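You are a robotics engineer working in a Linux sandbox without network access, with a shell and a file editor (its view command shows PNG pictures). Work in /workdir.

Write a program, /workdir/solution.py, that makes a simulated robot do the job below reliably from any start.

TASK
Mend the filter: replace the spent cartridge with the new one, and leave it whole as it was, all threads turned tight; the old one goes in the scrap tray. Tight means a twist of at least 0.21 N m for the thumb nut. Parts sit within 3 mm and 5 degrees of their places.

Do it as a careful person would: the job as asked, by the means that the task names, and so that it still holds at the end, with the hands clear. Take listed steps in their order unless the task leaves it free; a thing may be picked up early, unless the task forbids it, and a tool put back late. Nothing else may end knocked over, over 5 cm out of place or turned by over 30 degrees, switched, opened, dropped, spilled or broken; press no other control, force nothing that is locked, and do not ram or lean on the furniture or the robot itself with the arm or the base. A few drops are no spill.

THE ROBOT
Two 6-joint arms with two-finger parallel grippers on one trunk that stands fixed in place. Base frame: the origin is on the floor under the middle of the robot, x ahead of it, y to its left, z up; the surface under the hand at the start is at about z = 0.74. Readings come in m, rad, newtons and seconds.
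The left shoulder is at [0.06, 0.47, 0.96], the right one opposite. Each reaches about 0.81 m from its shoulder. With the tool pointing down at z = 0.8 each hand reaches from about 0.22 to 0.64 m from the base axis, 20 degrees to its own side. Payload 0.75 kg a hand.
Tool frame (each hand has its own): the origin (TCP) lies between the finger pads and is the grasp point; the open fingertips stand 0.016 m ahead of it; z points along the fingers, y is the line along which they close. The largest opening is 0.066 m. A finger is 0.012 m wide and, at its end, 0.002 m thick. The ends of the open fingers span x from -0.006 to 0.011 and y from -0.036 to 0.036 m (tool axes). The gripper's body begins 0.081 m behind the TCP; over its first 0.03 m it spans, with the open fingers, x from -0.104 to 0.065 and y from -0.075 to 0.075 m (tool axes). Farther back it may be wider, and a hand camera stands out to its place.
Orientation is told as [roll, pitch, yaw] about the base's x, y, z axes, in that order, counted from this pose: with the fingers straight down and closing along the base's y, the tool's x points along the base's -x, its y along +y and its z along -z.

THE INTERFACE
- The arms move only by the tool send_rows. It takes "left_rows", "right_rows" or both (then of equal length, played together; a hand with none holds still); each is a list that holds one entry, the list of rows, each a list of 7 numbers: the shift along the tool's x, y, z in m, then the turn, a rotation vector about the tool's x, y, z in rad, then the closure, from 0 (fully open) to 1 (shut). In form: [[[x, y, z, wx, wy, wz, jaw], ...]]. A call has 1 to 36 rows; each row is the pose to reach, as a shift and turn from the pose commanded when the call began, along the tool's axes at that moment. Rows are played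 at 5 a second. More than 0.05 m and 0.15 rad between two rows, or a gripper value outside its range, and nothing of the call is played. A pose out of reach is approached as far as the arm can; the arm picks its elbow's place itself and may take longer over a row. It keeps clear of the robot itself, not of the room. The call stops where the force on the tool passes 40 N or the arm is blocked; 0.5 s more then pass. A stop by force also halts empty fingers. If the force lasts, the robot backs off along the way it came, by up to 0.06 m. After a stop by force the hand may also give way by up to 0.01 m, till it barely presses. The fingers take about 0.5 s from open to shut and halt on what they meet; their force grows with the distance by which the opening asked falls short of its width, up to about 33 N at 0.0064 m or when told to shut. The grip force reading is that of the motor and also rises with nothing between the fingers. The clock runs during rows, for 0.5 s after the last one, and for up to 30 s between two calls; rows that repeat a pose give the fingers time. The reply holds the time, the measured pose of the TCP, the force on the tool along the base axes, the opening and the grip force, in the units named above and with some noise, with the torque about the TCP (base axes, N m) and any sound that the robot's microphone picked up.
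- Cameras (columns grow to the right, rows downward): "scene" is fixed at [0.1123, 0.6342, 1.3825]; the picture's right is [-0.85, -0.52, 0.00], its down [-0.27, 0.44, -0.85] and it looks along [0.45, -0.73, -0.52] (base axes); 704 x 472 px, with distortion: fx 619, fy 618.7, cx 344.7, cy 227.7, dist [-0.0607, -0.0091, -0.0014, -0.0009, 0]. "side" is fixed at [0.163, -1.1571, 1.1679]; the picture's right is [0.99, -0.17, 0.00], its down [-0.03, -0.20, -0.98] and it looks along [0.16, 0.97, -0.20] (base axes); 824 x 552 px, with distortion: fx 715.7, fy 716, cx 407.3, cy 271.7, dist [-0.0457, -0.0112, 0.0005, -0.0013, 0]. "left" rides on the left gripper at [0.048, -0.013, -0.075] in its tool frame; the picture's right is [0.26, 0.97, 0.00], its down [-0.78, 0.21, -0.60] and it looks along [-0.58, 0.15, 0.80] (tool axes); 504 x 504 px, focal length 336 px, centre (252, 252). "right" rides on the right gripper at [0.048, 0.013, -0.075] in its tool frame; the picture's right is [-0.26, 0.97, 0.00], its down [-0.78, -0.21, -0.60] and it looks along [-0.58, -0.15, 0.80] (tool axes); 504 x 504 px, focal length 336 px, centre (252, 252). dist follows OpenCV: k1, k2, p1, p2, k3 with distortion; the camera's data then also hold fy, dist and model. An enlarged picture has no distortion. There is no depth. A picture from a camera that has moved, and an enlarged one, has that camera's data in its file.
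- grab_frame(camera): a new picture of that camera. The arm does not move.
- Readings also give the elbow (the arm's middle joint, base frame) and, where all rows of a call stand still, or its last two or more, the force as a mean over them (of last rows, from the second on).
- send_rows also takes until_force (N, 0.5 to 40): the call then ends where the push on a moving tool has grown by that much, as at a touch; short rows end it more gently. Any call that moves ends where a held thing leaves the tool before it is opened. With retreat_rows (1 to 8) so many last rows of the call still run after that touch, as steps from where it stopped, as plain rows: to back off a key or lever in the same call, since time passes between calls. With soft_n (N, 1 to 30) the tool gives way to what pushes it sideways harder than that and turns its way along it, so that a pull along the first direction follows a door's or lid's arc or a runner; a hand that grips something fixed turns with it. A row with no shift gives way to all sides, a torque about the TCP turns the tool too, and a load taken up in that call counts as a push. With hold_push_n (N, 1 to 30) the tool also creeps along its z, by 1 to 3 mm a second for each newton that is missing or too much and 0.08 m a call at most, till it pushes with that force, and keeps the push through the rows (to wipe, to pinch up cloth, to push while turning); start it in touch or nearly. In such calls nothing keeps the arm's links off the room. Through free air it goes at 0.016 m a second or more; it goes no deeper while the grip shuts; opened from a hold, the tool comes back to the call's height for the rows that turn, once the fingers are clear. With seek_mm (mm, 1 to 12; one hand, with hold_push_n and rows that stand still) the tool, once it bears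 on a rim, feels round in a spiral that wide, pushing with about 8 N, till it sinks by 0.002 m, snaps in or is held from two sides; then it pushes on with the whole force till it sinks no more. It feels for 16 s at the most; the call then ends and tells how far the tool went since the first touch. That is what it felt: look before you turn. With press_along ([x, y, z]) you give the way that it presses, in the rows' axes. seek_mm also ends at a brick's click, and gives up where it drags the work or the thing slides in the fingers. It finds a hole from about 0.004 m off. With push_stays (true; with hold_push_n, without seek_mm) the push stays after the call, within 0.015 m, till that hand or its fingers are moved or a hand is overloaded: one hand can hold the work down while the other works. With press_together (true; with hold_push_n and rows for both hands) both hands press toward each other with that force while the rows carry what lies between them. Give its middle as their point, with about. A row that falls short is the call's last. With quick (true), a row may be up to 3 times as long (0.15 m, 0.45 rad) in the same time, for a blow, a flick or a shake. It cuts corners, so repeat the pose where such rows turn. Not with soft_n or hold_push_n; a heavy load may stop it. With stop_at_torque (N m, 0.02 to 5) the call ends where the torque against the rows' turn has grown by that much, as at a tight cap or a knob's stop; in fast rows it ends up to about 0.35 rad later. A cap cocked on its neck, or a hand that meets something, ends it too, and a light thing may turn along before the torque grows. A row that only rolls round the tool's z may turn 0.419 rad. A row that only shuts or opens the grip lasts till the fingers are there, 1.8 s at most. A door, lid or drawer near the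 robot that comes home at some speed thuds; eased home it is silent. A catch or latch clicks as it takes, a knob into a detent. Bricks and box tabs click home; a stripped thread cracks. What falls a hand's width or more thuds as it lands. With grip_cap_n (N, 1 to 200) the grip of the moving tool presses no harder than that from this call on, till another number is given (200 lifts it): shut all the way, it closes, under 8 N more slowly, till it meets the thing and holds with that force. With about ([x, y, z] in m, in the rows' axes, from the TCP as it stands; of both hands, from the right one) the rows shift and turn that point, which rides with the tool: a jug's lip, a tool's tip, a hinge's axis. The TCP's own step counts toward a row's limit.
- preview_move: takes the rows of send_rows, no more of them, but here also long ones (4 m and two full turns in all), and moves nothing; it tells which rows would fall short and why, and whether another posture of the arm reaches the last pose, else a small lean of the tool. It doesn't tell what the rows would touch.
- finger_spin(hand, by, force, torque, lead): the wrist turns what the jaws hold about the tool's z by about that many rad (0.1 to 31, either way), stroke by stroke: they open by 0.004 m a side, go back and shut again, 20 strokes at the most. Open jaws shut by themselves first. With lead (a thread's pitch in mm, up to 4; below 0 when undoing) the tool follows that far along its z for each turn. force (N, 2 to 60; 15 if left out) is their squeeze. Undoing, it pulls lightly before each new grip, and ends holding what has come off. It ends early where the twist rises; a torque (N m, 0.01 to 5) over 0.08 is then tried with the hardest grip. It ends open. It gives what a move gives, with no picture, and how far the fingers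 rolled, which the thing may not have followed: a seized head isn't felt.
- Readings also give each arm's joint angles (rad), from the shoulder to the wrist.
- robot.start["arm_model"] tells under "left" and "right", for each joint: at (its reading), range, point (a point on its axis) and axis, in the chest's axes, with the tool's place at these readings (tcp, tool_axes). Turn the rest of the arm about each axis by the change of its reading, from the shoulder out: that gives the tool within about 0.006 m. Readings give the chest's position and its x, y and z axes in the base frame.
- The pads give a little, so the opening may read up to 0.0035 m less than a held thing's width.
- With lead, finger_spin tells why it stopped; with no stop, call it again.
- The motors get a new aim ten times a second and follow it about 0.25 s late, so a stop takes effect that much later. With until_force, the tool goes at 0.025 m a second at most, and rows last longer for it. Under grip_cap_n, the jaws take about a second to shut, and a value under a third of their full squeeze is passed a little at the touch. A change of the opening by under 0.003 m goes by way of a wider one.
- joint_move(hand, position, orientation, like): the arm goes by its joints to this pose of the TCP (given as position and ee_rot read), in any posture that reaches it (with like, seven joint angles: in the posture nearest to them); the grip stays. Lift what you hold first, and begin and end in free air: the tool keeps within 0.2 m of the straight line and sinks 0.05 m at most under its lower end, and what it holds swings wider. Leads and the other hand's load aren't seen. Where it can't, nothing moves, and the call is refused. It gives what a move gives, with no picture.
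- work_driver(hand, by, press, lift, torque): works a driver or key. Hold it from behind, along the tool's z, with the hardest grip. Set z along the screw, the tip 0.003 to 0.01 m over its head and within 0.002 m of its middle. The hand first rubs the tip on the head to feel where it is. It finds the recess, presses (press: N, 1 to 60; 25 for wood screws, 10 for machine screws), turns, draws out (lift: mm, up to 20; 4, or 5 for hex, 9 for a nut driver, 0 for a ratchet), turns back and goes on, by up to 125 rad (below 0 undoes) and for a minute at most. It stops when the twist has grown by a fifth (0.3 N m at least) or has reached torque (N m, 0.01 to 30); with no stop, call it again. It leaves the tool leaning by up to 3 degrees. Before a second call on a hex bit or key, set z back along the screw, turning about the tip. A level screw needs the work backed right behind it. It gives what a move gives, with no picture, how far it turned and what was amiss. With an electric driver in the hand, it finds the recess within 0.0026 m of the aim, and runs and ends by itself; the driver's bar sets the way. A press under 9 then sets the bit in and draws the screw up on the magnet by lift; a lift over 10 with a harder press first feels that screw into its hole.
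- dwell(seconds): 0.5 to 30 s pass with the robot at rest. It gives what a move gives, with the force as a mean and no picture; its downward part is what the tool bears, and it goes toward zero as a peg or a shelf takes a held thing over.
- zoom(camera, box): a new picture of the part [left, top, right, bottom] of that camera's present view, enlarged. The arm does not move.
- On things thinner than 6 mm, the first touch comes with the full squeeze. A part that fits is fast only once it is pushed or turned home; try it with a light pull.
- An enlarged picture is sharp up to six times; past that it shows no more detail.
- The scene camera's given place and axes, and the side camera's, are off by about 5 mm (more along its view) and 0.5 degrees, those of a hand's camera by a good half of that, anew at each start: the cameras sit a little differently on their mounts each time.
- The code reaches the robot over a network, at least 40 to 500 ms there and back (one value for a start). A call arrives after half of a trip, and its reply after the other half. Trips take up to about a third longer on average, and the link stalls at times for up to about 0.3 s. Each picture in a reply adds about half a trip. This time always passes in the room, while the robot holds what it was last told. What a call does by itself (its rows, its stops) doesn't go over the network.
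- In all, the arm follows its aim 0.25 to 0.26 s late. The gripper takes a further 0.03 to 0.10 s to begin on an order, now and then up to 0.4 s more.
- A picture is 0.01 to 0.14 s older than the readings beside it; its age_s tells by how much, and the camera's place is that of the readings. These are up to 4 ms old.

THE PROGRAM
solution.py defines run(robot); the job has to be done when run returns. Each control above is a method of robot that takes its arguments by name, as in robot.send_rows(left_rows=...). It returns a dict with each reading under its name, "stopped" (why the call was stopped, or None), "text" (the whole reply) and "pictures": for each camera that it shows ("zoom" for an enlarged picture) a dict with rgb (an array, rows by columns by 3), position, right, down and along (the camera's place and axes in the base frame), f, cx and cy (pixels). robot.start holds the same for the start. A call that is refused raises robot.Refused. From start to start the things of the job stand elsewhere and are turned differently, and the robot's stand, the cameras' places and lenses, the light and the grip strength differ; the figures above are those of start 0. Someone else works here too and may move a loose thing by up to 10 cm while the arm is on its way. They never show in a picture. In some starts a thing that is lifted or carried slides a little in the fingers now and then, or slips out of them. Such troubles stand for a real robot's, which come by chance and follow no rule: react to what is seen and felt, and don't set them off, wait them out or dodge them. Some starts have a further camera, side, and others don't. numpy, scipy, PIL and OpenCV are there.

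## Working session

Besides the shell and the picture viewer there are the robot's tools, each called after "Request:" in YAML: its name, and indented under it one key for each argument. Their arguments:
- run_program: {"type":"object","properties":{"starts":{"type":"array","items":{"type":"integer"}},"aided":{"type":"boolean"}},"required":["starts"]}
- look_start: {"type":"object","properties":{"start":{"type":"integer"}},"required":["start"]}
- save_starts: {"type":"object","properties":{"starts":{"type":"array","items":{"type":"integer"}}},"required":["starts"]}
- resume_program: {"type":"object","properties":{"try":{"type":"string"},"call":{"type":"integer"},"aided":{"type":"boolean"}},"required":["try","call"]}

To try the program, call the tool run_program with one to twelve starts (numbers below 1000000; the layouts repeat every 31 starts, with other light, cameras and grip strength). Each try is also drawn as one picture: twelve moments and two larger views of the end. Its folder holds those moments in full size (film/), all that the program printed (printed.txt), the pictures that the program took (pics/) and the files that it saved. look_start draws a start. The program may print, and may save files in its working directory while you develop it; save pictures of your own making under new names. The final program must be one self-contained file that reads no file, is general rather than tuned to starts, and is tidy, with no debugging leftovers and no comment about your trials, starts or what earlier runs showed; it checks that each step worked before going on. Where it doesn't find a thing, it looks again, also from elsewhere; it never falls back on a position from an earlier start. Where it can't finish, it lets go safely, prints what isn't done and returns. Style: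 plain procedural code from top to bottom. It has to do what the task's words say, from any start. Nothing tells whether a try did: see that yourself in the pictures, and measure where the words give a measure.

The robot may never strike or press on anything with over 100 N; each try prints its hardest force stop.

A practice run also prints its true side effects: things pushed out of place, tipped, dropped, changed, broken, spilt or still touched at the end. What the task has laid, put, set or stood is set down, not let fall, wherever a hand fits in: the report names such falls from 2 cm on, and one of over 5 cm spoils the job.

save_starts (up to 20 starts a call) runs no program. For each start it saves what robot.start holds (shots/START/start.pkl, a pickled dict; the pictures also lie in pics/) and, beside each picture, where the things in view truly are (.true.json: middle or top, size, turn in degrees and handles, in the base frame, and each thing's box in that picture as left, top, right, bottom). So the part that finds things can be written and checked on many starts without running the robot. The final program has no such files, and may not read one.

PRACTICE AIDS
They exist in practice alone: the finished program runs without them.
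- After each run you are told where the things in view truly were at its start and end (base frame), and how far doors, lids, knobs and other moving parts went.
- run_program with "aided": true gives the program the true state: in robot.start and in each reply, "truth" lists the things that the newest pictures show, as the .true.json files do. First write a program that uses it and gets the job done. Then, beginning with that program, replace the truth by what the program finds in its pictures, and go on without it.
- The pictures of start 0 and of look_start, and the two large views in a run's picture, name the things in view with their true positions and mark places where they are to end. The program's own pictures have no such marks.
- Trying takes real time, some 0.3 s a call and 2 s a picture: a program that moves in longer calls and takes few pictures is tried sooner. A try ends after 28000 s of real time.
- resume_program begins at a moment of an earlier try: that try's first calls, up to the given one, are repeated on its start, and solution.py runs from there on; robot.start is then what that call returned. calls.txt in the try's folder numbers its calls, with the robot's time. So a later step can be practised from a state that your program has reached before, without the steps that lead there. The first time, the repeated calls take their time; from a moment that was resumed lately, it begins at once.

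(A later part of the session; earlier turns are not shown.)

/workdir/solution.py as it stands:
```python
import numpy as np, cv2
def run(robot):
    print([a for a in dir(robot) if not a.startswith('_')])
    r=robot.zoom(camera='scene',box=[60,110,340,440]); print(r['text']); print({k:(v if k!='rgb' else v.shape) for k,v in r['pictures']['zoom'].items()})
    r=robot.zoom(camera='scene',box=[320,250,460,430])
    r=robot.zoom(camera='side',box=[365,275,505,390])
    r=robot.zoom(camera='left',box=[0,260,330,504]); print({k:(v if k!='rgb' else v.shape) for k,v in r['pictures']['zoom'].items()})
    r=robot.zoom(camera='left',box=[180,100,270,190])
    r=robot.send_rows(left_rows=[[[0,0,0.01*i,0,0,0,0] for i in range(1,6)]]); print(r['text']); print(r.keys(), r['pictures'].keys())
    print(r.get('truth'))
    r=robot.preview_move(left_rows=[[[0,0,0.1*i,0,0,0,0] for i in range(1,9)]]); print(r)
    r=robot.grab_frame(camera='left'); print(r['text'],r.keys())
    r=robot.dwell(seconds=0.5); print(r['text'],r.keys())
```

Request:
run_program:
  starts: [0]
  aided: true

```text
start 0: the program ran to its end; ended at 4 s after 9 calls; force stops 0; side effects: none; picture: runs/003_start0/film.png
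truly, at the start (base frame, m): new cartridge middle [0.347, 0.113, 0.787], turned -116.0 degrees; filter bell middle [0.433, 0.02, 0.822], turned -90.0 degrees; thumb nut middle [0.433, 0.02, 0.884], turned -90.0 degrees; spent cartridge middle [0.433, 0.02, 0.817], turned -90.0 degrees; scrap top [0.423, -0.195, 0.744], turned -90.0 degrees; scrap tray middle [0.423, -0.195, 0.754], turned -90.0 degrees; plunger knob middle [0.353, 0.375, 0.752], turned -90.0 degrees
truly, at the end (base frame, m): new cartridge middle [0.347, 0.113, 0.787], turned -116.0 degrees; filter bell middle [0.433, 0.02, 0.822], turned -90.0 degrees; thumb nut middle [0.433, 0.02, 0.884], turned -90.0 degrees; spent cartridge middle [0.433, 0.02, 0.817], turned -90.0 degrees; scrap top [0.423, -0.195, 0.744], turned -90.0 degrees; scrap tray middle [0.423, -0.195, 0.754], turned -90.0 degrees; plunger knob middle [0.353, 0.375, 0.752], turned -90.0 degrees; locking collar middle [0.448, 0.375, 0.751], turned -90.0 degrees
 end (1 is at the shoulder); short by 0.088 m and 0.0 rad; no clear posture reaches the last pose from here)', 'truth': [{'name': 'new cartridge', 'centre': [0.347, 0.113, 0.787], 'size': [0.046, 0.046, 0.094], 'yaw': -116.0, 'tilt': 0, 'foot_top_z': [0.74, 0.834]}, {'name': 'filter bell', 'centre': [0.433, 0.02, 0.822], 'size': [0.058, 0.058, 0.104], 'yaw': -90.0, 'tilt': 0, 'foot_top_z': [0.77, 0.874]}, {'name': 'thumb nut', 'centre': [0.433, 0.02, 0.884], 'size': [0.032, 0.032, 0.021], 'yaw': -90.0, 'tilt': 0, 'foot_top_z': [0.874, 0.895]}, {'name': 'spent cartridge', 'centre': [0.433, 0.02, 0.817], 'size': [0.046, 0.046, 0.094], 'yaw': -90.0, 'tilt': 0, 'foot_top_z': [0.77, 0.864]}, {'name': 'scrap', 'top': [0.423, -0.195, 0.744], 'size': [0.144, 0.114], 'yaw': -90.0},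 {'name': 'scrap tray', 'centre': [0.423, -0.195, 0.754], 'size': [0.15, 0.12, 0.028], 'yaw': -90.0, 'tilt': 0, 'foot_top_z': [0.74, 0.768]}, {'name': 'plunger knob', 'centre': [0.353, 0.375, 0.752], 'size': [0.036, 0.036, 0.024], 'yaw': -90.0, 'tilt': 0, 'foot_top_z': [0.74, 0.764]}, {'name': 'locking collar', 'centre': [0.448, 0.375, 0.751], 'size': [0.052, 0.052, 0.022], 'yaw': -90.0, 'tilt': 0, 'foot_top_z': [0.74, 0.762]}], 'pictures': {}}
taken dict_keys(['stopped', 'text', 'taken', 'truth', 'pictures'])
time: 3.9
left_position: [0.2665, 0.1142, 1.0318]
left_ee_rot: [0.023, 0.012, -0.002]
left_force: [2.9, -3.4, 1.2]
left_mean force: [2.05, -3.63, 1.27]
left_torque: [0.08, 0.05, 0.0]
left_gripper_width: 0.0658
left_finger_force: 0.1
left_joint angles: [1.045, 0.195, 0.0, 1.412, 0.0, 1.56, 1.044]
left_elbow: [0.1203, 0.3708, 1.2435]
right_position: [0.3271, -0.1327, 1.0455]
right_ee_rot: [-0.009, 0.009, 0.005]
right_force: [-0.6, -0.8, -0.3]
right_mean force: [-0.8, -0.84, -0.73]
right_torque: [0.04, -0.03, 0.03]
right_gripper_width: 0.0663
right_finger_force: 0.1
right_joint angles: [0.901, 0.255, 0.0, 1.285, 0.002, 1.616, 0.895]
right_elbow: [0.1419, -0.3642, 1.2341]
chest position: [-0.0001, -0.0001, 0.9599]
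chest axes: [[1.0, 0.0, 0.0], [0.0, 1.0, 0.0], [0.0, 0.0, 1.0]] dict_keys(['stopped', 'text', 'time', 'left_position', 'left_ee_rot', 'left_force', 'left_mean force', 'left_torque', 'left_gripper_width', 'left_finger_force', 'left_joint angles', 'left_elbow', 'right_position', 'right_ee_rot', 'right_force', 'right_mean force', 'right_torque', 'right_gripper_width', 'right_finger_force', 'right_joint angles', 'right_elbow', 'chest position', 'chest axes', 'truth', 'pictures'])
```

```bash
cd /workdir; ls -R runs/003_start0; cut -c1-1500 runs/003_start0/printed.txt; cat runs/003_start0/calls.txt | cut -c1-300
```

```text
runs/003_start0:
calls.txt
film
film.png
pics
printed.txt
solution.py

runs/003_start0/film:
00_0s.png
01_0s.png
02_0s.png
03_0s.png
04_0s.png
05_0s.png
06_4s.png
07_4s.png
08_4s.png
09_4s.png
10_4s.png
11_4s.png

runs/003_start0/pics:
000_left.json
000_left.png
000_right.json
000_right.png
000_scene.json
000_scene.png
000_side.json
000_side.png
001_zoom.json
001_zoom.png
002_zoom.json
002_zoom.png
003_zoom.json
003_zoom.png
004_zoom.json
004_zoom.png
005_zoom.json
005_zoom.png
008_left.json
008_left.png
['Refused', 'start']
1.41 times; it has an f, cx and cy of its own
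{'position': array([0.1123, 0.6342, 1.3825]), 'right': array([-0.8525, -0.5227,  0.    ]), 'down': array([-0.2719,  0.4434, -0.8541]), 'along': array([ 0.4465, -0.7281, -0.5201]), 'f': 870.3, 'cx': 536.7, 'cy': 167.7, 'age_s': 0.104, 'rgb': (474, 704, 3)}
{'position': array([0.2182, 0.1003, 1.1598]), 'right': array([-0.2514,  0.9678,  0.0161]), 'down': array([0.7809, 0.193 , 0.5941]), 'along': array([ 0.5719,  0.162 , -0.8042]), 'f': 513.2, 'cx': 384.9, 'cy': 119.1, 'age_s': 0.101, 'rgb': (504, 504, 3)}
time: 2.5
left_position: [0.2666, 0.1141, 1.0321]
left_ee_rot: [0.023, 0.012, -0.002]
left_force: [1.4, -3.9, 0.9]
left_torque: [0.08, 0.03, 0.03]
left_gripper_width: 0.0658
left_finger_force: 0.0
left_joint angles: [1.045, 0.197, 0.0, 1.41, 0.0, 1.562, 1.044]
left_elbow: [0.1203, 0.3708, 1.2435]
right_position: [0.327, -0.1327, 1.0454]
right_ee_rot: [-0.009, 0.009, 0.005]
right_force: [-1.1, -1.3, -0.7]
right_torque: [-0.02, -0.07, -0.01]
right_gripper_width: 0.0663
right_finger_force: 0.0
right_joint angles: [0.901, 0.253, 0.0, 1.285, 0.002, 1.616, 0.895]
right_elbow: [0.1419, -0.3642, 1.2341]
left joints allow a turn about the tool's z of: [4.014, -1.92]
chest position: [-0.0001, -0.0001, 0.9599]
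chest axes: [[1.0, 0.0, 0.0], [0.0, 1.0, 0.0], [0.0, 0.0, 1.0]]
dict_keys(['stopped', 'text', 'time', 'left_position', 'left_ee_rot', 'left_force', 'left_torque', 'left_gripper_width', 'left_finger_force', 'left_joint angles', 'left_elbow', 'right_position', 'right_ee_rot', 'right_force', 'right_torque', 'right_gripper_width', 'right_finger_force', 'right_joint angles', 'right_elbow', "left joints allow a turn about the tool's z of", 'chest position', 'chest axes', 'truth', 'pictures']) dict_keys([])
[{'name': 'new cartridge', 'centre': [0.347, 0.113, 0.787], 'size': [0.046, 0.046, 0.094], 'yaw': -116.0, 'tilt': 0, 'foot_top_z': [0.74, 0.834]}, {'name': 'filter bell', 'centre': [0.433, 0.02, 0.822], 'size': [0.058, 0.058, 0.104], 'yaw': -90.0, 'tilt': 0, 'foot_top_z': [0.77, 0.874]}, {'name': 'thumb nut', 'centre': [0.433, 0.02, 0.884], 'size': [0.032, 0.032, 0.021], 'yaw': -90.0, 'tilt': 0, 'foot_top_z': [0.874, 0.895]}, {'name': 'spent cartridge', 'centre': [0.433, 0.02, 0.817], 'size': [0.046, 0.046, 0.094], 'yaw': -90.0, 'tilt': 0, 'foot_top_z': [0.77, 0.864]}, {'name': 'scrap', 'top': [0.423, -0.195, 0.744], 'size': [0.144, 0.114], 'yaw': -90.0}, {'name': 'scrap tray', 'centre': [0.423, -0.195, 0.754], 'size': [0.15, 0.12, 0.028], 'yaw': -90.0, 'tilt': 0, 'foot_top_z': [0.74, 0.768]}, {'name': 'plunger knob', 'centre': [0.353, 0.375, 0.752], 'size': [0.036, 0.036, 0.024], 'yaw': -90.0, 'tilt': 0, 'foot_top_z': [0.74, 0.764]}, {'name': 'locking collar', 'centre': [0.448, 0.375, 0.751], 'size': [0.052, 0.052, 0.022], 'yaw': -90.0, 'tilt': 0, 'foot_top_z': [0.74, 0.762]}]
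{'stopped': None, 'text': 'left hand would fall short: row 6, 7, 8 (row 6: joint 2 at its end (1 is at the shoulder); short by 0.088 m and 0.0 rad; no clear posture reaches the last pose from here)', 'left hand would fall short': 'row 6, 7, 8 (row 6: joint 2 at its end (1 is at the shoulder); short by 0.088 m and 0.0 rad; no clear posture reaches the last pose from here)', 'truth': [{'name': 'new cartridge', 'centre': [0.347, 0.113, 0.787], 'size': [0.046, 0.046, 0.094], 'yaw': -116.0, 'tilt': 0, 'foot_top_z': [0.74, 0.834]}, {'name': 'filter bell', 'centre': [0.433, 0.02, 0.822], 'size': [0.058, 0.058, 0.104], 'yaw': -90.0, 'tilt': 0, 'foot_top_z': [0.77, 0.874]}, {'name': 'thumb nut', 'centre': [0.433, 0.02, 0.884], 'size': [0.032, 0.032, 0.021], 'yaw': -90.0, 'tilt': 0, 'foot_top_z': [0.874, 0.895]}, {'name': 'spent cartridge', 'centre': [0.433, 0.02, 0.817], 'size': [0.046, 0.046, 0.094], 'yaw': -90.0, 'tilt': 0, 'foot_top_z': [0.77, 0.864]}, {'name': 'scrap', 'top': [0.423, -0.195, 0.744], 'size': [0.144, 0.114], 'yaw': -90.0}, {'name': 'scrap tray', 'centre': [0.423, -0.195, 0.754], 'size': [0.15, 0.12, 0.028], 'yaw': -90.0, 'tilt': 0, 'foot_top_z': [0.74, 0.768]}, {'name': 'plunger knob', 'centre': [0.353, 0.375, 0.752], 'size': [0.036, 0.036, 0.024], 'yaw': -90.0, 'tilt': 0, 'foot_top_z': [0.74, 0.764]}, {'name': 'locking collar', 'centre': [0.448, 0.375, 0.751], 'size': [0.052, 0.052, 0.022], 'yaw': -90.0, 'tilt': 0, 'foot_top_z': [0.74, 0.762]}], 'pictures': {}}
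taken dict_keys(['stopped', 'text', 'taken', 'truth', 'pictures'])
time: 3.9
left_position: [0.2665, 0.1142, 1.0318]
left_ee_rot: [0.023, 0.012, -0.002]
left_force: [2.9, -3.4, 1.2]
left_mean force: [2.05, -3.63, 1.27]
left_torque: [0.08, 0.05, 0.0]
left_gripper_width: 0.0658
left_finger_force: 0.1
left_joint angles: [1.045, 0.195, 0.0, 1.412, 0.0, 1.56, 1.044]
left_elbow: [0.1203, 0.3708, 1.2435]
right_position: [0.3271, -0.1327, 1.0455]
right_ee_rot: [-0.009, 0.009, 0.005]
right_force: [-0.6, -0.8, -0.3]
right_mean force: [-0.8, -0.84, -0.73]
right_torque: [0.04, -0.03, 0.03]
right_gripper_width: 0.0663
right_finger_force: 0.1
right_joint angles: [0.901, 0.255, 0.0, 1.285, 0.002, 1.616, 0.895]
right_elbow: [0.1419, -0.3642, 1.2341]
chest position: [-0.0001, -0.0001, 0.9599]
chest axes: [[1.0, 0.0, 0.0], [0.0, 1.0, 0.0], [0.0, 0.0, 1.0]] dict_keys(['stopped', 'text', 'time', 'left_position', 'left_ee_rot', 'left_force', 'left_mean force', 'left_torque', 'left_gripper_width', 'left_finger_force', 'left_joint angles', 'left_elbow', 'right_position', 'right_ee_rot', 'right_force', 'right_mean force', 'right_torque', 'right_gripper_width', 'right_finger_force', 'right_joint angles', 'right_elbow', 'chest position', 'chest axes', 'truth', 'pictures'])
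1 0.1 s zoom
2 0.3 s zoom
3 0.5 s zoom
4 0.6 s zoom
5 0.8 s zoom
6 2.5 s send_rows
7 2.6 s preview_move
8 2.7 s grab_frame
9 3.9 s dwell
```

View /workdir/runs/003_start0/pics/001_zoom.png

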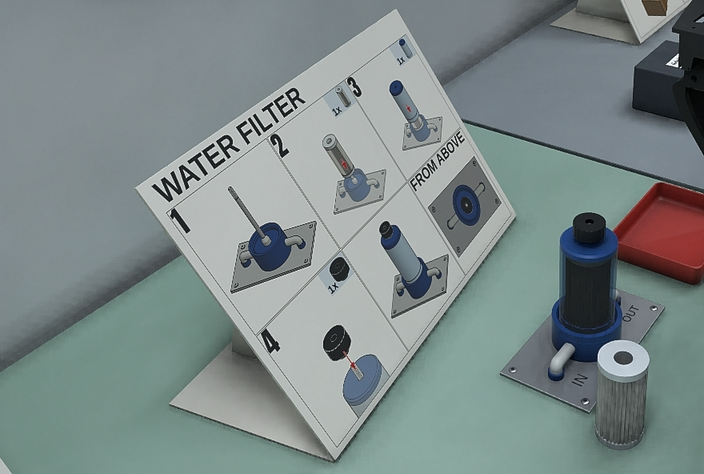

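View /workdir/runs/003_start0/pics/002_zoom.png

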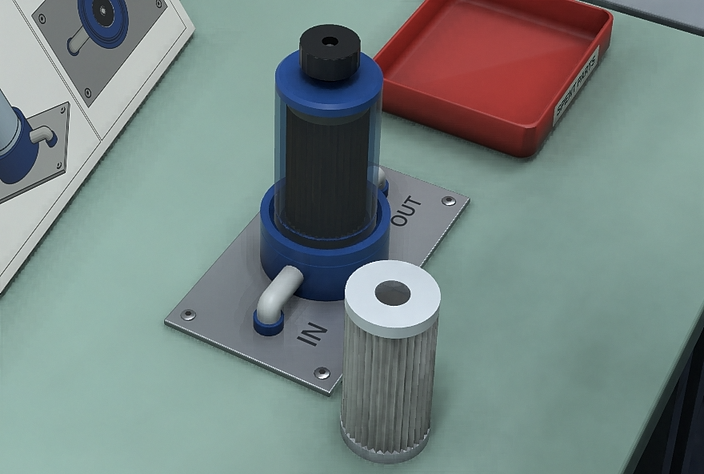

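View /workdir/runs/003_start0/pics/003_zoom.png

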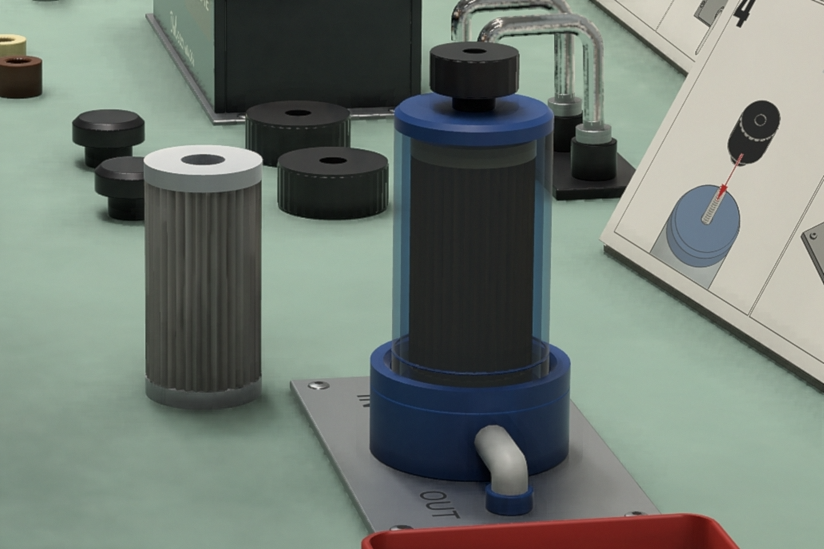

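View /workdir/runs/003_start0/pics/004_zoom.png

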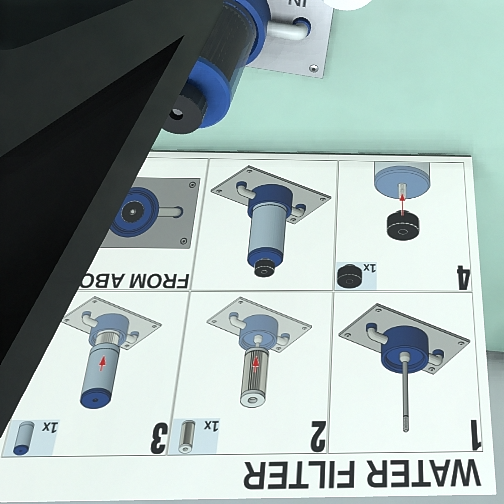

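View /workdir/runs/003_start0/pics/005_zoom.png

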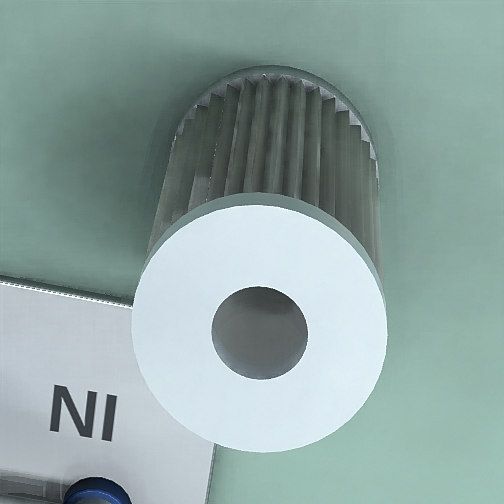

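```bash
cd /workdir; cat > kin.py <<'E'
import numpy as np, cv2, pickle
from scipy.spatial.transform import Rotation as Rot
DOWN=np.diag([-1.,1,-1])
def rv(v): return Rot.from_rotvec(v).as_matrix()
def logr(R): return Rot.from_matrix(R).as_rotvec()
def T_(R,p):
    T=np.eye(4); T[:3,:3]=R; T[:3,3]=p; return T
def inv(T): return T_(T[:3,:3].T,-T[:3,:3].T@T[:3,3])
def read_pose(r,h): return T_(Rot.from_euler('xyz',r[h+'_ee_rot']).as_matrix()@DOWN,r[h+'_position'])
def rpy(T): return Rot.from_matrix(T[:3,:3]@DOWN).as_euler('xyz')
J6=[0,1,3,4,5,6]
def model(start,h):
    m=start['arm_model'][h]; c=np.array(start['chest position'])
    U,_,V=np.linalg.svd(np.array(m['tool_axes']).T)
    ax=np.array(m['axis'])[J6]; ax/=np.linalg.norm(ax,axis=1)[:,None]
    return dict(at=np.array(m['at'])[J6],pt=np.array(m['point'])[J6]+c,ax=ax,T=T_(U@V,np.array(m['tcp'])+c),rng=np.array(m['range'])[J6])
def fk(m,q,jac=False):
    T=np.eye(4); A=[];P=[]
    for i in range(6):
        A.append(T[:3,:3]@m['ax'][i]); P.append(T[:3,:3]@m['pt'][i]+T[:3,3])
        R=rv(m['ax'][i]*(q[i]-m['at'][i])); T=T@T_(R,m['pt'][i]-R@m['pt'][i])
    T=T@m['T']
    if not jac: return T
    A=np.array(A);P=np.array(P)
    return T,np.vstack([np.cross(A,T[:3,3]-P).T,A.T])
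def ik(m,T,q):
    q=q.copy()
    for _ in range(60):
        F,J=fk(m,q,True)
        e=np.r_[T[:3,3]-F[:3,3],logr(T[:3,:3]@F[:3,:3].T)]
        if np.abs(e).max()<1e-6: break
        d=np.linalg.solve(J.T@J+1e-7*np.eye(6),J.T@e); q+=d*min(1,0.3/np.abs(d).max())
    return q
def joints(m,r,h):
    q=np.array(r[h+'_joint angles'])[J6]; F,J=fk(m,q,True); T=read_pose(r,h)
    e=np.r_[T[:3,3]-F[:3,3],logr(T[:3,:3]@F[:3,:3].T)]
    W=np.r_[[1/1e-4]*3,[1/4e-4]*3]
    A=np.vstack([J*W[:,None],np.eye(6)/4e-4])
    return q+np.linalg.lstsq(A,np.r_[e*W,np.zeros(6)],rcond=None)[0]
def rows_to(C,G,jaw,step=0.03,ang=0.12,extra=0):
    D=inv(C)@G; w=logr(D[:3,:3]); n=max(1,int(np.ceil(max(np.linalg.norm(D[:3,3])/step,np.linalg.norm(w)/ang))))
    return [[*map(float,D[:3,3]*min(k,n)/n),*map(float,w*min(k,n)/n),jaw] for k in range(1,n+1+extra)]
def aim(h,p,tilt,roll=0,az=None):
    s=np.array([0.06,0.47 if h=='left' else -0.47])
    if az is None: az=np.arctan2(p[1]-s[1],p[0]-s[0])
    return T_(rv([0,0,az])@rv([0,-tilt,0])@DOWN@rv([0,0,roll]),p)
E
cat > exp1.py <<'E'
def run(robot):
    np.set_printoptions(precision=4,suppress=True,linewidth=200)
    log=[]
    for h,p,tilt in (('left',[0.42,0.05,0.96],0.6),('right',[0.42,-0.1,0.96],0.9)):
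        m=model(robot.start,h)
        C=aim(h,p,tilt)
        r=robot.joint_move(hand=h,position=p,orientation=list(map(float,rpy(C))))
        print(r['text'])
        q0=ik(m,C,joints(m,r,h)); print('cmd',q0,'err',joints(m,r,h)-q0)
        rng=np.random.default_rng(0)
        seq=[0.004*k for k in list(range(1,9))+list(range(7,-9,-1))+list(range(-7,1))]
        for s in seq:
            q=q0+s*np.array([1,1,-1,1,1,1])*np.array([1,1,1,2,2,2]); G=fk(m,q)
            r=robot.send_rows(**{h+'_rows':[rows_to(C,G,0)]}); C=G
            qm=joints(m,r,h)
            print('%.3f'%s,(qm-q0)*1000,'err',np.round((qm-q)*1000,1),r[h+'_force'],r['time'])
        for k in range(3):
            r=robot.dwell(seconds=1.0); print('dwell',(joints(m,r,h)-q)*1000)
        G=C.copy(); G[:3,3]=[0.3,0.25 if h=='left' else -0.25,1.05]
        r=robot.send_rows(**{h+'_rows':[rows_to(C,G,0)]})
E
cat kin.py exp1.py > solution.py
```

```text
(no output)
```

Request:
run_program:
  starts: [0]

```text
start 0: the program ran to its end; ended at 75 s after 74 calls; force stops 0; side effects: none; picture: runs/004_start0/film.png
truly, at the start (base frame, m): new cartridge middle [0.347, 0.113, 0.787], turned -116.0 degrees; filter bell middle [0.433, 0.02, 0.822], turned -90.0 degrees; thumb nut middle [0.433, 0.02, 0.884], turned -90.0 degrees; spent cartridge middle [0.433, 0.02, 0.817], turned -90.0 degrees; scrap top [0.423, -0.195, 0.744], turned -90.0 degrees; scrap tray middle [0.423, -0.195, 0.754], turned -90.0 degrees; plunger knob middle [0.353, 0.375, 0.752], turned -90.0 degrees
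truly, at the end (base frame, m): new cartridge middle [0.347, 0.113, 0.787], turned -116.0 degrees; filter bell middle [0.433, 0.02, 0.822], turned -90.0 degrees; thumb nut middle [0.433, 0.02, 0.884], turned -90.0 degrees; spent cartridge middle [0.433, 0.02, 0.817], turned -90.0 degrees; scrap top [0.423, -0.195, 0.744], turned -90.0 degrees; plunger knob middle [0.353, 0.375, 0.752], turned -90.0 degrees; scrap tray middle [0.423, -0.195, 0.754], turned -90.0 degrees; locking collar middle [0.448, 0.375, 0.751], turned -90.0 degrees; plunger knob middle [0.353, 0.47, 0.752], turned -90.0 degrees; spout middle [0.552, 0.387, 0.787], turned -90.0 degrees; locking collar middle [0.448, 0.47, 0.751], turned -90.0 degrees; spout middle [0.552, 0.443, 0.787], turned -90.0 degrees; cane sugar box middle [0.348, -0.562, 0.755], turned 3.0 degrees; shipping label middle [0.531, -0.542, 0.815], turned -90.0 degrees; spout holder middle [0.578, 0.415, 0.752], turned -90.0 degrees
28.1  5.5 -5.6 -2.4 14.3] [2.4, 2.1, -2.4] 51.3
0.004 [ 7.8854 35.7535 -2.6337 21.2204 10.275  -3.0553] err [  3.9  31.8   1.4  13.2   2.3 -11.1] [2.6, 2.8, -1.0] 52.1
0.000 [ 4.2537 32.2704 -1.2057 -4.5907  3.4534 12.118 ] err [ 4.3 32.3 -1.2 -4.6  3.5 12.1] [3.4, 2.8, -1.0] 52.9
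-0.004 [  0.4033  28.3658   2.0625 -13.5883  -0.1553  -2.8125] err [ 4.4 32.4 -1.9 -5.6  7.8  5.2] [2.2, 1.6, -1.1] 54.0
-0.008 [ -3.4559  21.4938   7.0397 -18.7488  -7.3371  -9.9907] err [ 4.5 29.5 -1.  -2.7  8.7  6. ] [2.8, 2.0, -1.3] 54.8
-0.012 [ -7.1775  16.5226  12.2714 -69.548  -15.238   26.2584] err [  4.8  28.5   0.3 -45.5   8.8  50.3] [2.6, 2.9, -0.9] 55.6
-0.016 [ -10.7593   12.5057   16.419  -112.7536  -22.6627   52.0511] err [  5.2  28.5   0.4 -80.8   9.3  84.1] [3.7, 2.9, -1.3] 56.4
-0.020 [-15.3922   8.5071  19.8315 -71.681  -29.4106  -9.9806] err [  4.6  28.5  -0.2 -31.7  10.6  30. ] [4.0, 3.2, -1.0] 57.2
-0.024 [ -19.3739    3.9839   24.8341 -113.9925  -40.7199   17.7775] err [  4.6  28.    0.8 -66.    7.3  65.8] [2.7, 2.1, -2.1] 58.4
-0.028 [-25.6577   0.69    28.4198 -64.1537 -47.1541 -50.4279] err [ 2.3 28.7  0.4 -8.2  8.8  5.6] [3.2, 3.6, -1.2] 59.2
-0.032 [-29.1931  -3.6426  33.1925 -83.542  -55.3407 -41.7544] err [  2.8  28.4   1.2 -19.5   8.7  22.2] [2.9, 3.1, -1.2] 60.0
-0.028 [ -28.9068   -4.8991   35.2207 -116.6429  -59.3754    2.1547] err [ -0.9  23.1   7.2 -60.6  -3.4  58.2] [2.0, 1.7, -0.4] 60.8
-0.024 [-25.5585  -4.71    35.1531 -60.2577 -51.9517 -39.5136] err [ -1.6  19.3  11.2 -12.3  -4.    8.5] [0.4, 0.9, -1.1] 61.9
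-0.020 [ -20.9571   -5.6227   35.0165 -100.5366  -43.1109   23.2328] err [ -1.   14.4  15.  -60.5  -3.1  63.2] [-0.8, 0.0, -0.5] 62.8
-0.016 [-17.3518  -5.2147  34.1    -40.0578 -37.9299 -24.2807] err [-1.4 10.8 18.1 -8.1 -5.9  7.7] [-1.8, -2.0, -0.6] 63.8
-0.012 [-13.4925  -5.3736  25.5627 -44.5532 -22.0185   0.1868] err [ -1.5   6.6  13.6 -20.6   2.   24.2] [-2.8, -2.0, 0.2] 64.6
-0.008 [-10.8913  -4.6652  21.7912  -8.61   -12.4164 -23.7476] err [-2.9  3.3 13.8  7.4  3.6 -7.7] [-2.3, -2.3, 0.6] 65.5
-0.004 [ -9.6618   0.1695  16.7659  47.2607  -7.1367 -65.9875] err [ -5.7   4.2  12.8  55.3   0.9 -58. ] [-2.4, -0.9, 0.6] 66.5
0.000 [ -0.08     5.6826  12.3056 -22.0593   2.1384  17.7205] err [ -0.1   5.7  12.3 -22.1   2.1  17.7] [-2.1, -1.8, 0.7] 67.3
dwell [  0.077    6.0099  11.4687  10.568    3.9904 -11.68  ]
dwell [  0.2658   6.3274  11.0505  10.6068   3.9067 -11.639 ]
dwell [  0.1614   6.7795   9.964   11.2584   4.3828 -12.9961]
```

```bash
cd /workdir; grep -v -E '^(right_|left_|chest)' runs/004_start0/printed.txt | cut -c1-170 | head -90; grep -E 'joint angles' runs/004_start0/printed.txt
```

```text
time: 2.0
cmd [ 0.8616  0.3422  1.5601  0.0005  0.64   -0.0015] err [ 0.0033  0.0032  0.0037 -0.0074  0.0017  0.0087]
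0.004 [ 3.0456  9.9689  3.7127  1.7313  8.7856 12.2722] err [-1.   6.   7.7 -6.3  0.8  4.3] [-1.8, 2.6, -0.5] 2.9
0.008 [ 4.8128 13.5524  3.5942 12.7872 15.7704 13.0617] err [-3.2  5.6 11.6 -3.2 -0.2 -2.9] [-1.9, 2.1, -1.1] 3.7
0.012 [ 9.7877 17.5358  0.1002 19.0923 28.4274 17.4076] err [-2.2  5.5 12.1 -4.9  4.4 -6.6] [-2.4, 3.3, -1.5] 4.5
0.016 [13.4197 21.155  -1.4335 29.3779 29.7372 28.0713] err [-2.6  5.2 14.6 -2.6 -2.3 -3.9] [-3.2, 3.7, -1.3] 5.3
0.020 [22.3051 25.3728 -5.3017 27.5994 41.124  50.4044] err [  2.3   5.4  14.7 -12.4   1.1  10.4] [-2.7, 3.0, -1.4] 6.2
0.024 [22.9156 29.8917 -8.7231 48.1718 47.6154 48.8769] err [-1.1  5.9 15.3  0.2 -0.4  0.9] [-3.1, 3.3, -1.1] 7.1
0.028 [ 24.9197  31.9321 -11.9149  55.4515  53.3948  51.7965] err [-3.1  3.9 16.1 -0.5 -2.6 -4.2] [-2.5, 3.2, 0.1] 8.0
0.032 [ 34.156   35.9678 -14.5013  54.8514  63.1414  75.5533] err [ 2.2  4.  17.5 -9.1 -0.9 11.6] [-2.5, 3.8, -1.1] 8.9
0.028 [ 32.5539  36.007  -15.7674  55.5283  62.226   60.393 ] err [ 4.6  8.  12.2 -0.5  6.2  4.4] [-0.9, 1.2, 0.6] 9.7
0.024 [ 29.0525  35.8591 -15.7446  47.0676  50.9306  57.8813] err [ 5.1 11.9  8.3 -0.9  2.9  9.9] [0.7, -1.3, -0.5] 10.5
0.020 [ 23.2601  36.1382 -15.4943  44.756   48.9505  42.1131] err [ 3.3 16.1  4.5  4.8  9.   2.1] [0.1, 0.1, 0.5] 11.3
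0.016 [ 18.6534  35.8797 -15.4218  36.8352  39.038   38.3225] err [ 2.7 19.9  0.6  4.8  7.   6.3] [2.0, -1.7, 0.0] 12.2
0.012 [17.3958 36.4173 -6.802  22.3553 25.2118 32.9317] err [ 5.4 24.4  5.2 -1.6  1.2  8.9] [3.6, -3.8, -0.1] 13.0
0.008 [10.2226 35.4037 -5.2082 22.3682 22.9602 13.4833] err [ 2.2 27.4  2.8  6.4  7.  -2.5] [0.8, -2.9, -0.9] 13.8
0.004 [ 6.5255 35.0868 -0.3041 13.8394 11.629  12.0304] err [ 2.5 31.1  3.7  5.8  3.6  4. ] [2.1, -2.6, -0.6] 14.6
0.000 [ 3.0336 34.9136  2.0124  4.389   4.4592 -3.4175] err [ 3.  34.9  2.   4.4  4.5 -3.4] [2.8, -4.2, -0.8] 15.5
-0.004 [-0.2446 33.1295  3.5809 -2.2574 -1.0506 -5.678 ] err [ 3.8 37.1 -0.4  5.7  6.9  2.3] [2.9, -3.2, -0.3] 16.3
-0.008 [ -2.3737  27.2432   8.4005 -16.4472  -8.4842 -12.2952] err [ 5.6 35.2  0.4 -0.4  7.5  3.7] [2.9, -4.3, -0.4] 17.1
-0.012 [ -7.3969  23.9584  12.7017 -23.4467 -18.7305 -17.6977] err [ 4.6 36.   0.7  0.6  5.3  6.3] [3.5, -3.2, 0.0] 18.0
-0.016 [-10.0665  18.646   17.3156 -33.8742 -26.0933 -26.8122] err [ 5.9 34.6  1.3 -1.9  5.9  5.2] [4.3, -4.4, 0.0] 18.9
-0.020 [-14.9874  10.0176  26.2432 -42.3989 -34.8184 -29.4672] err [ 5.  30.   6.2 -2.4  5.2 10.5] [4.0, -3.3, -0.3] 19.7
-0.024 [-21.8996   5.3076  29.7626 -42.2587 -41.1793 -50.5177] err [ 2.1 29.3  5.8  5.7  6.8 -2.5] [3.7, -3.8, -0.8] 20.5
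-0.028 [-22.5302   1.3633  31.2274 -61.5265 -47.3657 -47.5561] err [ 5.5 29.4  3.2 -5.5  8.6  8.4] [4.6, -5.1, -0.7] 21.3
-0.032 [-27.5717   0.465   32.1836 -63.6878 -54.9088 -64.6593] err [ 4.4 32.5  0.2  0.3  9.1 -0.7] [2.7, -4.2, -0.3] 22.1
-0.028 [-28.7828  -1.7759  33.1399 -62.1021 -54.512  -51.0112] err [-0.8 26.2  5.1 -6.1  1.5  5. ] [2.5, -3.1, -0.8] 23.0
-0.024 [-27.6036  -1.499   32.9236 -49.9002 -47.1468 -47.8441] err [-3.6 22.5  8.9 -1.9  0.9  0.2] [0.1, -0.2, -0.8] 23.8
-0.020 [-24.0314  -1.3908  32.7169 -39.0855 -41.1825 -48.213 ] err [-4.  18.6 12.7  0.9 -1.2 -8.2] [0.6, -0.1, -1.3] 24.6
-0.016 [-19.2968  -2.239   33.1029 -39.2537 -35.6766 -32.1943] err [-3.3 13.8 17.1 -7.3 -3.7 -0.2] [-0.3, 1.6, -2.1] 25.4
-0.012 [-15.6305  -2.0399  28.0939 -30.5571 -22.2209 -28.4703] err [-3.6 10.  16.1 -6.6  1.8 -4.5] [-2.8, 2.1, -1.4] 26.2
-0.008 [-11.4805  -2.1739  26.7359 -17.8223 -19.0985 -15.955 ] err [-3.5  5.8 18.7 -1.8 -3.1  0. ] [-3.1, 3.0, -1.0] 27.1
-0.004 [ -8.0705  -2.1453  26.5984  -9.4105 -15.006  -15.5222] err [-4.1  1.9 22.6 -1.4 -7.  -7.5] [-1.6, 3.3, -0.1] 27.9
0.000 [-1.6517  3.7659 22.5709 -6.0458 -9.8498  2.7414] err [-1.7  3.8 22.6 -6.  -9.8  2.7] [-2.5, 2.6, 0.3] 28.7
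dwell [-1.4572  4.8511 19.8256  1.23   -5.8914 -1.7817]
dwell [-1.5711  5.2893 18.2465  1.205  -4.7415 -1.8187]
dwell [-1.5141  6.0069 17.4321  2.3788 -4.8218 -2.2679]
time: 38.5
cmd [ 0.7992  0.163   1.9781 -0.0005  0.1012 -0.0003] err [ 0.0019  0.0287  0.0047  0.0212  0.0014 -0.024 ]
0.004 [ 2.1397 27.796   5.9485 -1.405   1.949  16.4017] err [-1.9 23.8  9.9 -9.4 -6.1  8.4] [2.2, 1.8, -1.6] 39.4
0.008 [ 4.9746 27.7263  5.6093 30.5163 13.8682 -2.6502] err [ -3.   19.7  13.6  14.5  -2.1 -18.7] [0.0, -0.6, -1.2] 40.2
0.012 [10.2348 27.4436 -2.0662  3.6558 27.9918 44.3381] err [ -1.8  15.4   9.9 -20.3   4.   20.3] [-0.4, -1.4, -1.5] 41.0
0.016 [12.0803 27.4301 -2.711  37.3344 33.1215 23.2658] err [-3.9 11.4 13.3  5.3  1.1 -8.7] [-1.0, -1.0, -0.2] 41.8
0.020 [18.0912 27.3562 -6.0345 35.4466 38.9375 42.1731] err [-1.9  7.4 14.  -4.6 -1.1  2.2] [-2.3, -2.3, -0.6] 43.1
0.024 [ 21.8519  28.8158 -11.2587  38.4331  50.3365  52.045 ] err [-2.1  4.8 12.7 -9.6  2.3  4. ] [-1.2, -2.6, 0.5] 44.0
0.028 [ 29.2873  31.172  -12.0827  19.8684  53.4188  94.6327] err [  1.3   3.2  15.9 -36.1  -2.6  38.6] [-2.3, -1.8, 0.7] 44.9
0.032 [ 29.2565  37.4413 -16.3616  66.6065  59.7001  59.4647] err [-2.7  5.4 15.6  2.6 -4.3 -4.5] [-2.8, -2.1, 0.9] 45.7
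0.028 [ 27.2504  37.5593 -16.6145  96.6926  59.5536  16.4937] err [ -0.7   9.6  11.4  40.7   3.6 -39.5] [-1.2, -0.8, -0.2] 46.5
0.024 [ 26.6642  37.4391 -16.7395  35.3275  55.2683  63.2077] err [  2.7  13.4   7.3 -12.7   7.3  15.2] [0.7, -0.1, 0.2] 47.3
0.020 [ 24.5101  37.5716 -16.5916  14.8476  51.0096  73.6597] err [  4.5  17.6   3.4 -25.2  11.   33.7] [0.6, 2.0, 0.3] 48.2
0.016 [ 15.874   37.0474 -11.4206  51.6204  30.0173  17.3613] err [ -0.1  21.    4.6  19.6  -2.  -14.6] [1.7, 1.3, 0.1] 49.2
0.012 [13.8301 36.443  -7.5743 51.3069 25.0115 -6.9238] err [  1.8  24.4   4.4  27.3   1.  -30.9] [2.0, 2.0, -0.2] 50.2
0.008 [ 9.7347 36.0961 -2.5372 10.4348 13.5826 30.3252] err [ 1.7 28.1  5.5 -5.6 -2.4 14.3] [2.4, 2.1, -2.4] 51.3
0.004 [ 7.8854 35.7535 -2.6337 21.2204 10.275  -3.0553] err [  3.9  31.8   1.4  13.2   2.3 -11.1] [2.6, 2.8, -1.0] 52.1
0.000 [ 4.2537 32.2704 -1.2057 -4.5907  3.4534 12.118 ] err [ 4.3 32.3 -1.2 -4.6  3.5 12.1] [3.4, 2.8, -1.0] 52.9
-0.004 [  0.4033  28.3658   2.0625 -13.5883  -0.1553  -2.8125] err [ 4.4 32.4 -1.9 -5.6  7.8  5.2] [2.2, 1.6, -1.1] 54.0
-0.008 [ -3.4559  21.4938   7.0397 -18.7488  -7.3371  -9.9907] err [ 4.5 29.5 -1.  -2.7  8.7  6. ] [2.8, 2.0, -1.3] 54.8
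-0.012 [ -7.1775  16.5226  12.2714 -69.548  -15.238   26.2584] err [  4.8  28.5   0.3 -45.5   8.8  50.3] [2.6, 2.9, -0.9] 55.6
-0.016 [ -10.7593   12.5057   16.419  -112.7536  -22.6627   52.0511] err [  5.2  28.5   0.4 -80.8   9.3  84.1] [3.7, 2.9, -1.3] 56.4
-0.020 [-15.3922   8.5071  19.8315 -71.681  -29.4106  -9.9806] err [  4.6  28.5  -0.2 -31.7  10.6  30. ] [4.0, 3.2, -1.0] 57.2
-0.024 [ -19.3739    3.9839   24.8341 -113.9925  -40.7199   17.7775] err [  4.6  28.    0.8 -66.    7.3  65.8] [2.7, 2.1, -2.1] 58.4
-0.028 [-25.6577   0.69    28.4198 -64.1537 -47.1541 -50.4279] err [ 2.3 28.7  0.4 -8.2  8.8  5.6] [3.2, 3.6, -1.2] 59.2
-0.032 [-29.1931  -3.6426  33.1925 -83.542  -55.3407 -41.7544] err [  2.8  28.4   1.2 -19.5   8.7  22.2] [2.9, 3.1, -1.2] 60.0
-0.028 [ -28.9068   -4.8991   35.2207 -116.6429  -59.3754    2.1547] err [ -0.9  23.1   7.2 -60.6  -3.4  58.2] [2.0, 1.7, -0.4] 60.8
-0.024 [-25.5585  -4.71    35.1531 -60.2577 -51.9517 -39.5136] err [ -1.6  19.3  11.2 -12.3  -4.    8.5] [0.4, 0.9, -1.1] 61.9
-0.020 [ -20.9571   -5.6227   35.0165 -100.5366  -43.1109   23.2328] err [ -1.   14.4  15.  -60.5  -3.1  63.2] [-0.8, 0.0, -0.5] 62.8
-0.016 [-17.3518  -5.2147  34.1    -40.0578 -37.9299 -24.2807] err [-1.4 10.8 18.1 -8.1 -5.9  7.7] [-1.8, -2.0, -0.6] 63.8
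-0.012 [-13.4925  -5.3736  25.5627 -44.5532 -22.0185   0.1868] err [ -1.5   6.6  13.6 -20.6   2.   24.2] [-2.8, -2.0, 0.2] 64.6
-0.008 [-10.8913  -4.6652  21.7912  -8.61   -12.4164 -23.7476] err [-2.9  3.3 13.8  7.4  3.6 -7.7] [-2.3, -2.3, 0.6] 65.5
-0.004 [ -9.6618   0.1695  16.7659  47.2607  -7.1367 -65.9875] err [ -5.7   4.2  12.8  55.3   0.9 -58. ] [-2.4, -0.9, 0.6] 66.5
0.000 [ -0.08     5.6826  12.3056 -22.0593   2.1384  17.7205] err [ -0.1   5.7  12.3 -22.1   2.1  17.7] [-2.1, -1.8, 0.7] 67.3
dwell [  0.077    6.0099  11.4687  10.568    3.9904 -11.68  ]
dwell [  0.2658   6.3274  11.0505  10.6068   3.9067 -11.639 ]
dwell [  0.1614   6.7795   9.964   11.2584   4.3828 -12.9961]
left_joint angles: [0.866, 0.346, 0.0, 1.564, -0.007, 0.642, 0.007]
right_joint angles: [0.901, 0.253, 0.0, 1.285, 0.002, 1.616, 0.895]
left_joint angles: [0.682, -0.461, 0.0, 2.176, 0.136, 0.853, -0.241]
right_joint angles: [0.801, 0.192, 0.0, 1.983, 0.021, 0.103, -0.024]
```

```bash
cd /workdir; cat > exp2.py <<'E'
def run(robot):
    np.set_printoptions(precision=4,suppress=True,linewidth=200)
    th={t['name']:t for t in robot.start['truth']}
    F=np.array(th['filter bell']['centre'])
    log=[]
    park={'left':aim('left',[0.25,0.28,1.05],0.1),'right':aim('right',[0.25,-0.28,1.05],0.1)}
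    for h in park: robot.joint_move(hand=h,position=list(park[h][:3,3]),orientation=list(map(float,rpy(park[h]))))
    for h in ('left','right'):
        m=model(robot.start,h); C=park[h]
        s=np.array([0.06,0.47 if h=='left' else -0.47]); az0=np.arctan2(F[1]-s[1],F[0]-s[0])
        sg=1 if h=='left' else -1
        for tilt,dist,daz,zc in [(0,0.2,0,0.8),(0,0.14,0,0.8),(0.3,0.2,0,0.82),(0.5,0.14,0,0.84),(0.0,0.18,0.5,0.8),(0.0,0.18,0,0.8),(0.0,0.18,-0.5,0.8),(0.0,0.18,0,0.8),(-0.3,0.22,0,0.79),(0.1,0.28,0.8,0.79),(0,0.2,0,0.8)]:
            G=aim(h,np.zeros(3),tilt,az=az0+sg*daz)
            d=G[:3,:3]@np.array([-0.58,0.15*sg,0.80])
            G[:3,3]=np.r_[F[:2],zc]-d*dist
            r=robot.send_rows(**{h+'_rows':[rows_to(C,G,0,extra=2)]}); C=G
            p=robot.grab_frame(camera=h)['pictures'][h]
            log.append(dict(h=h,q=joints(m,r,h),T=read_pose(r,h),pic=p,F=F,C=C,m=m))
            print(h,G[:3,3],r[h+'_position'],r['stopped'])
            if len(log)%11 in (2,4): log[-1]['zoom']=robot.zoom(camera=h,box=[126,126,378,378])['pictures']['zoom']
        r=robot.send_rows(**{h+'_rows':[rows_to(C,park[h],0)]})
    pickle.dump(log,open('log.pkl','wb'))
E
cat kin.py exp2.py > solution.py
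```

```text
(no output)
```

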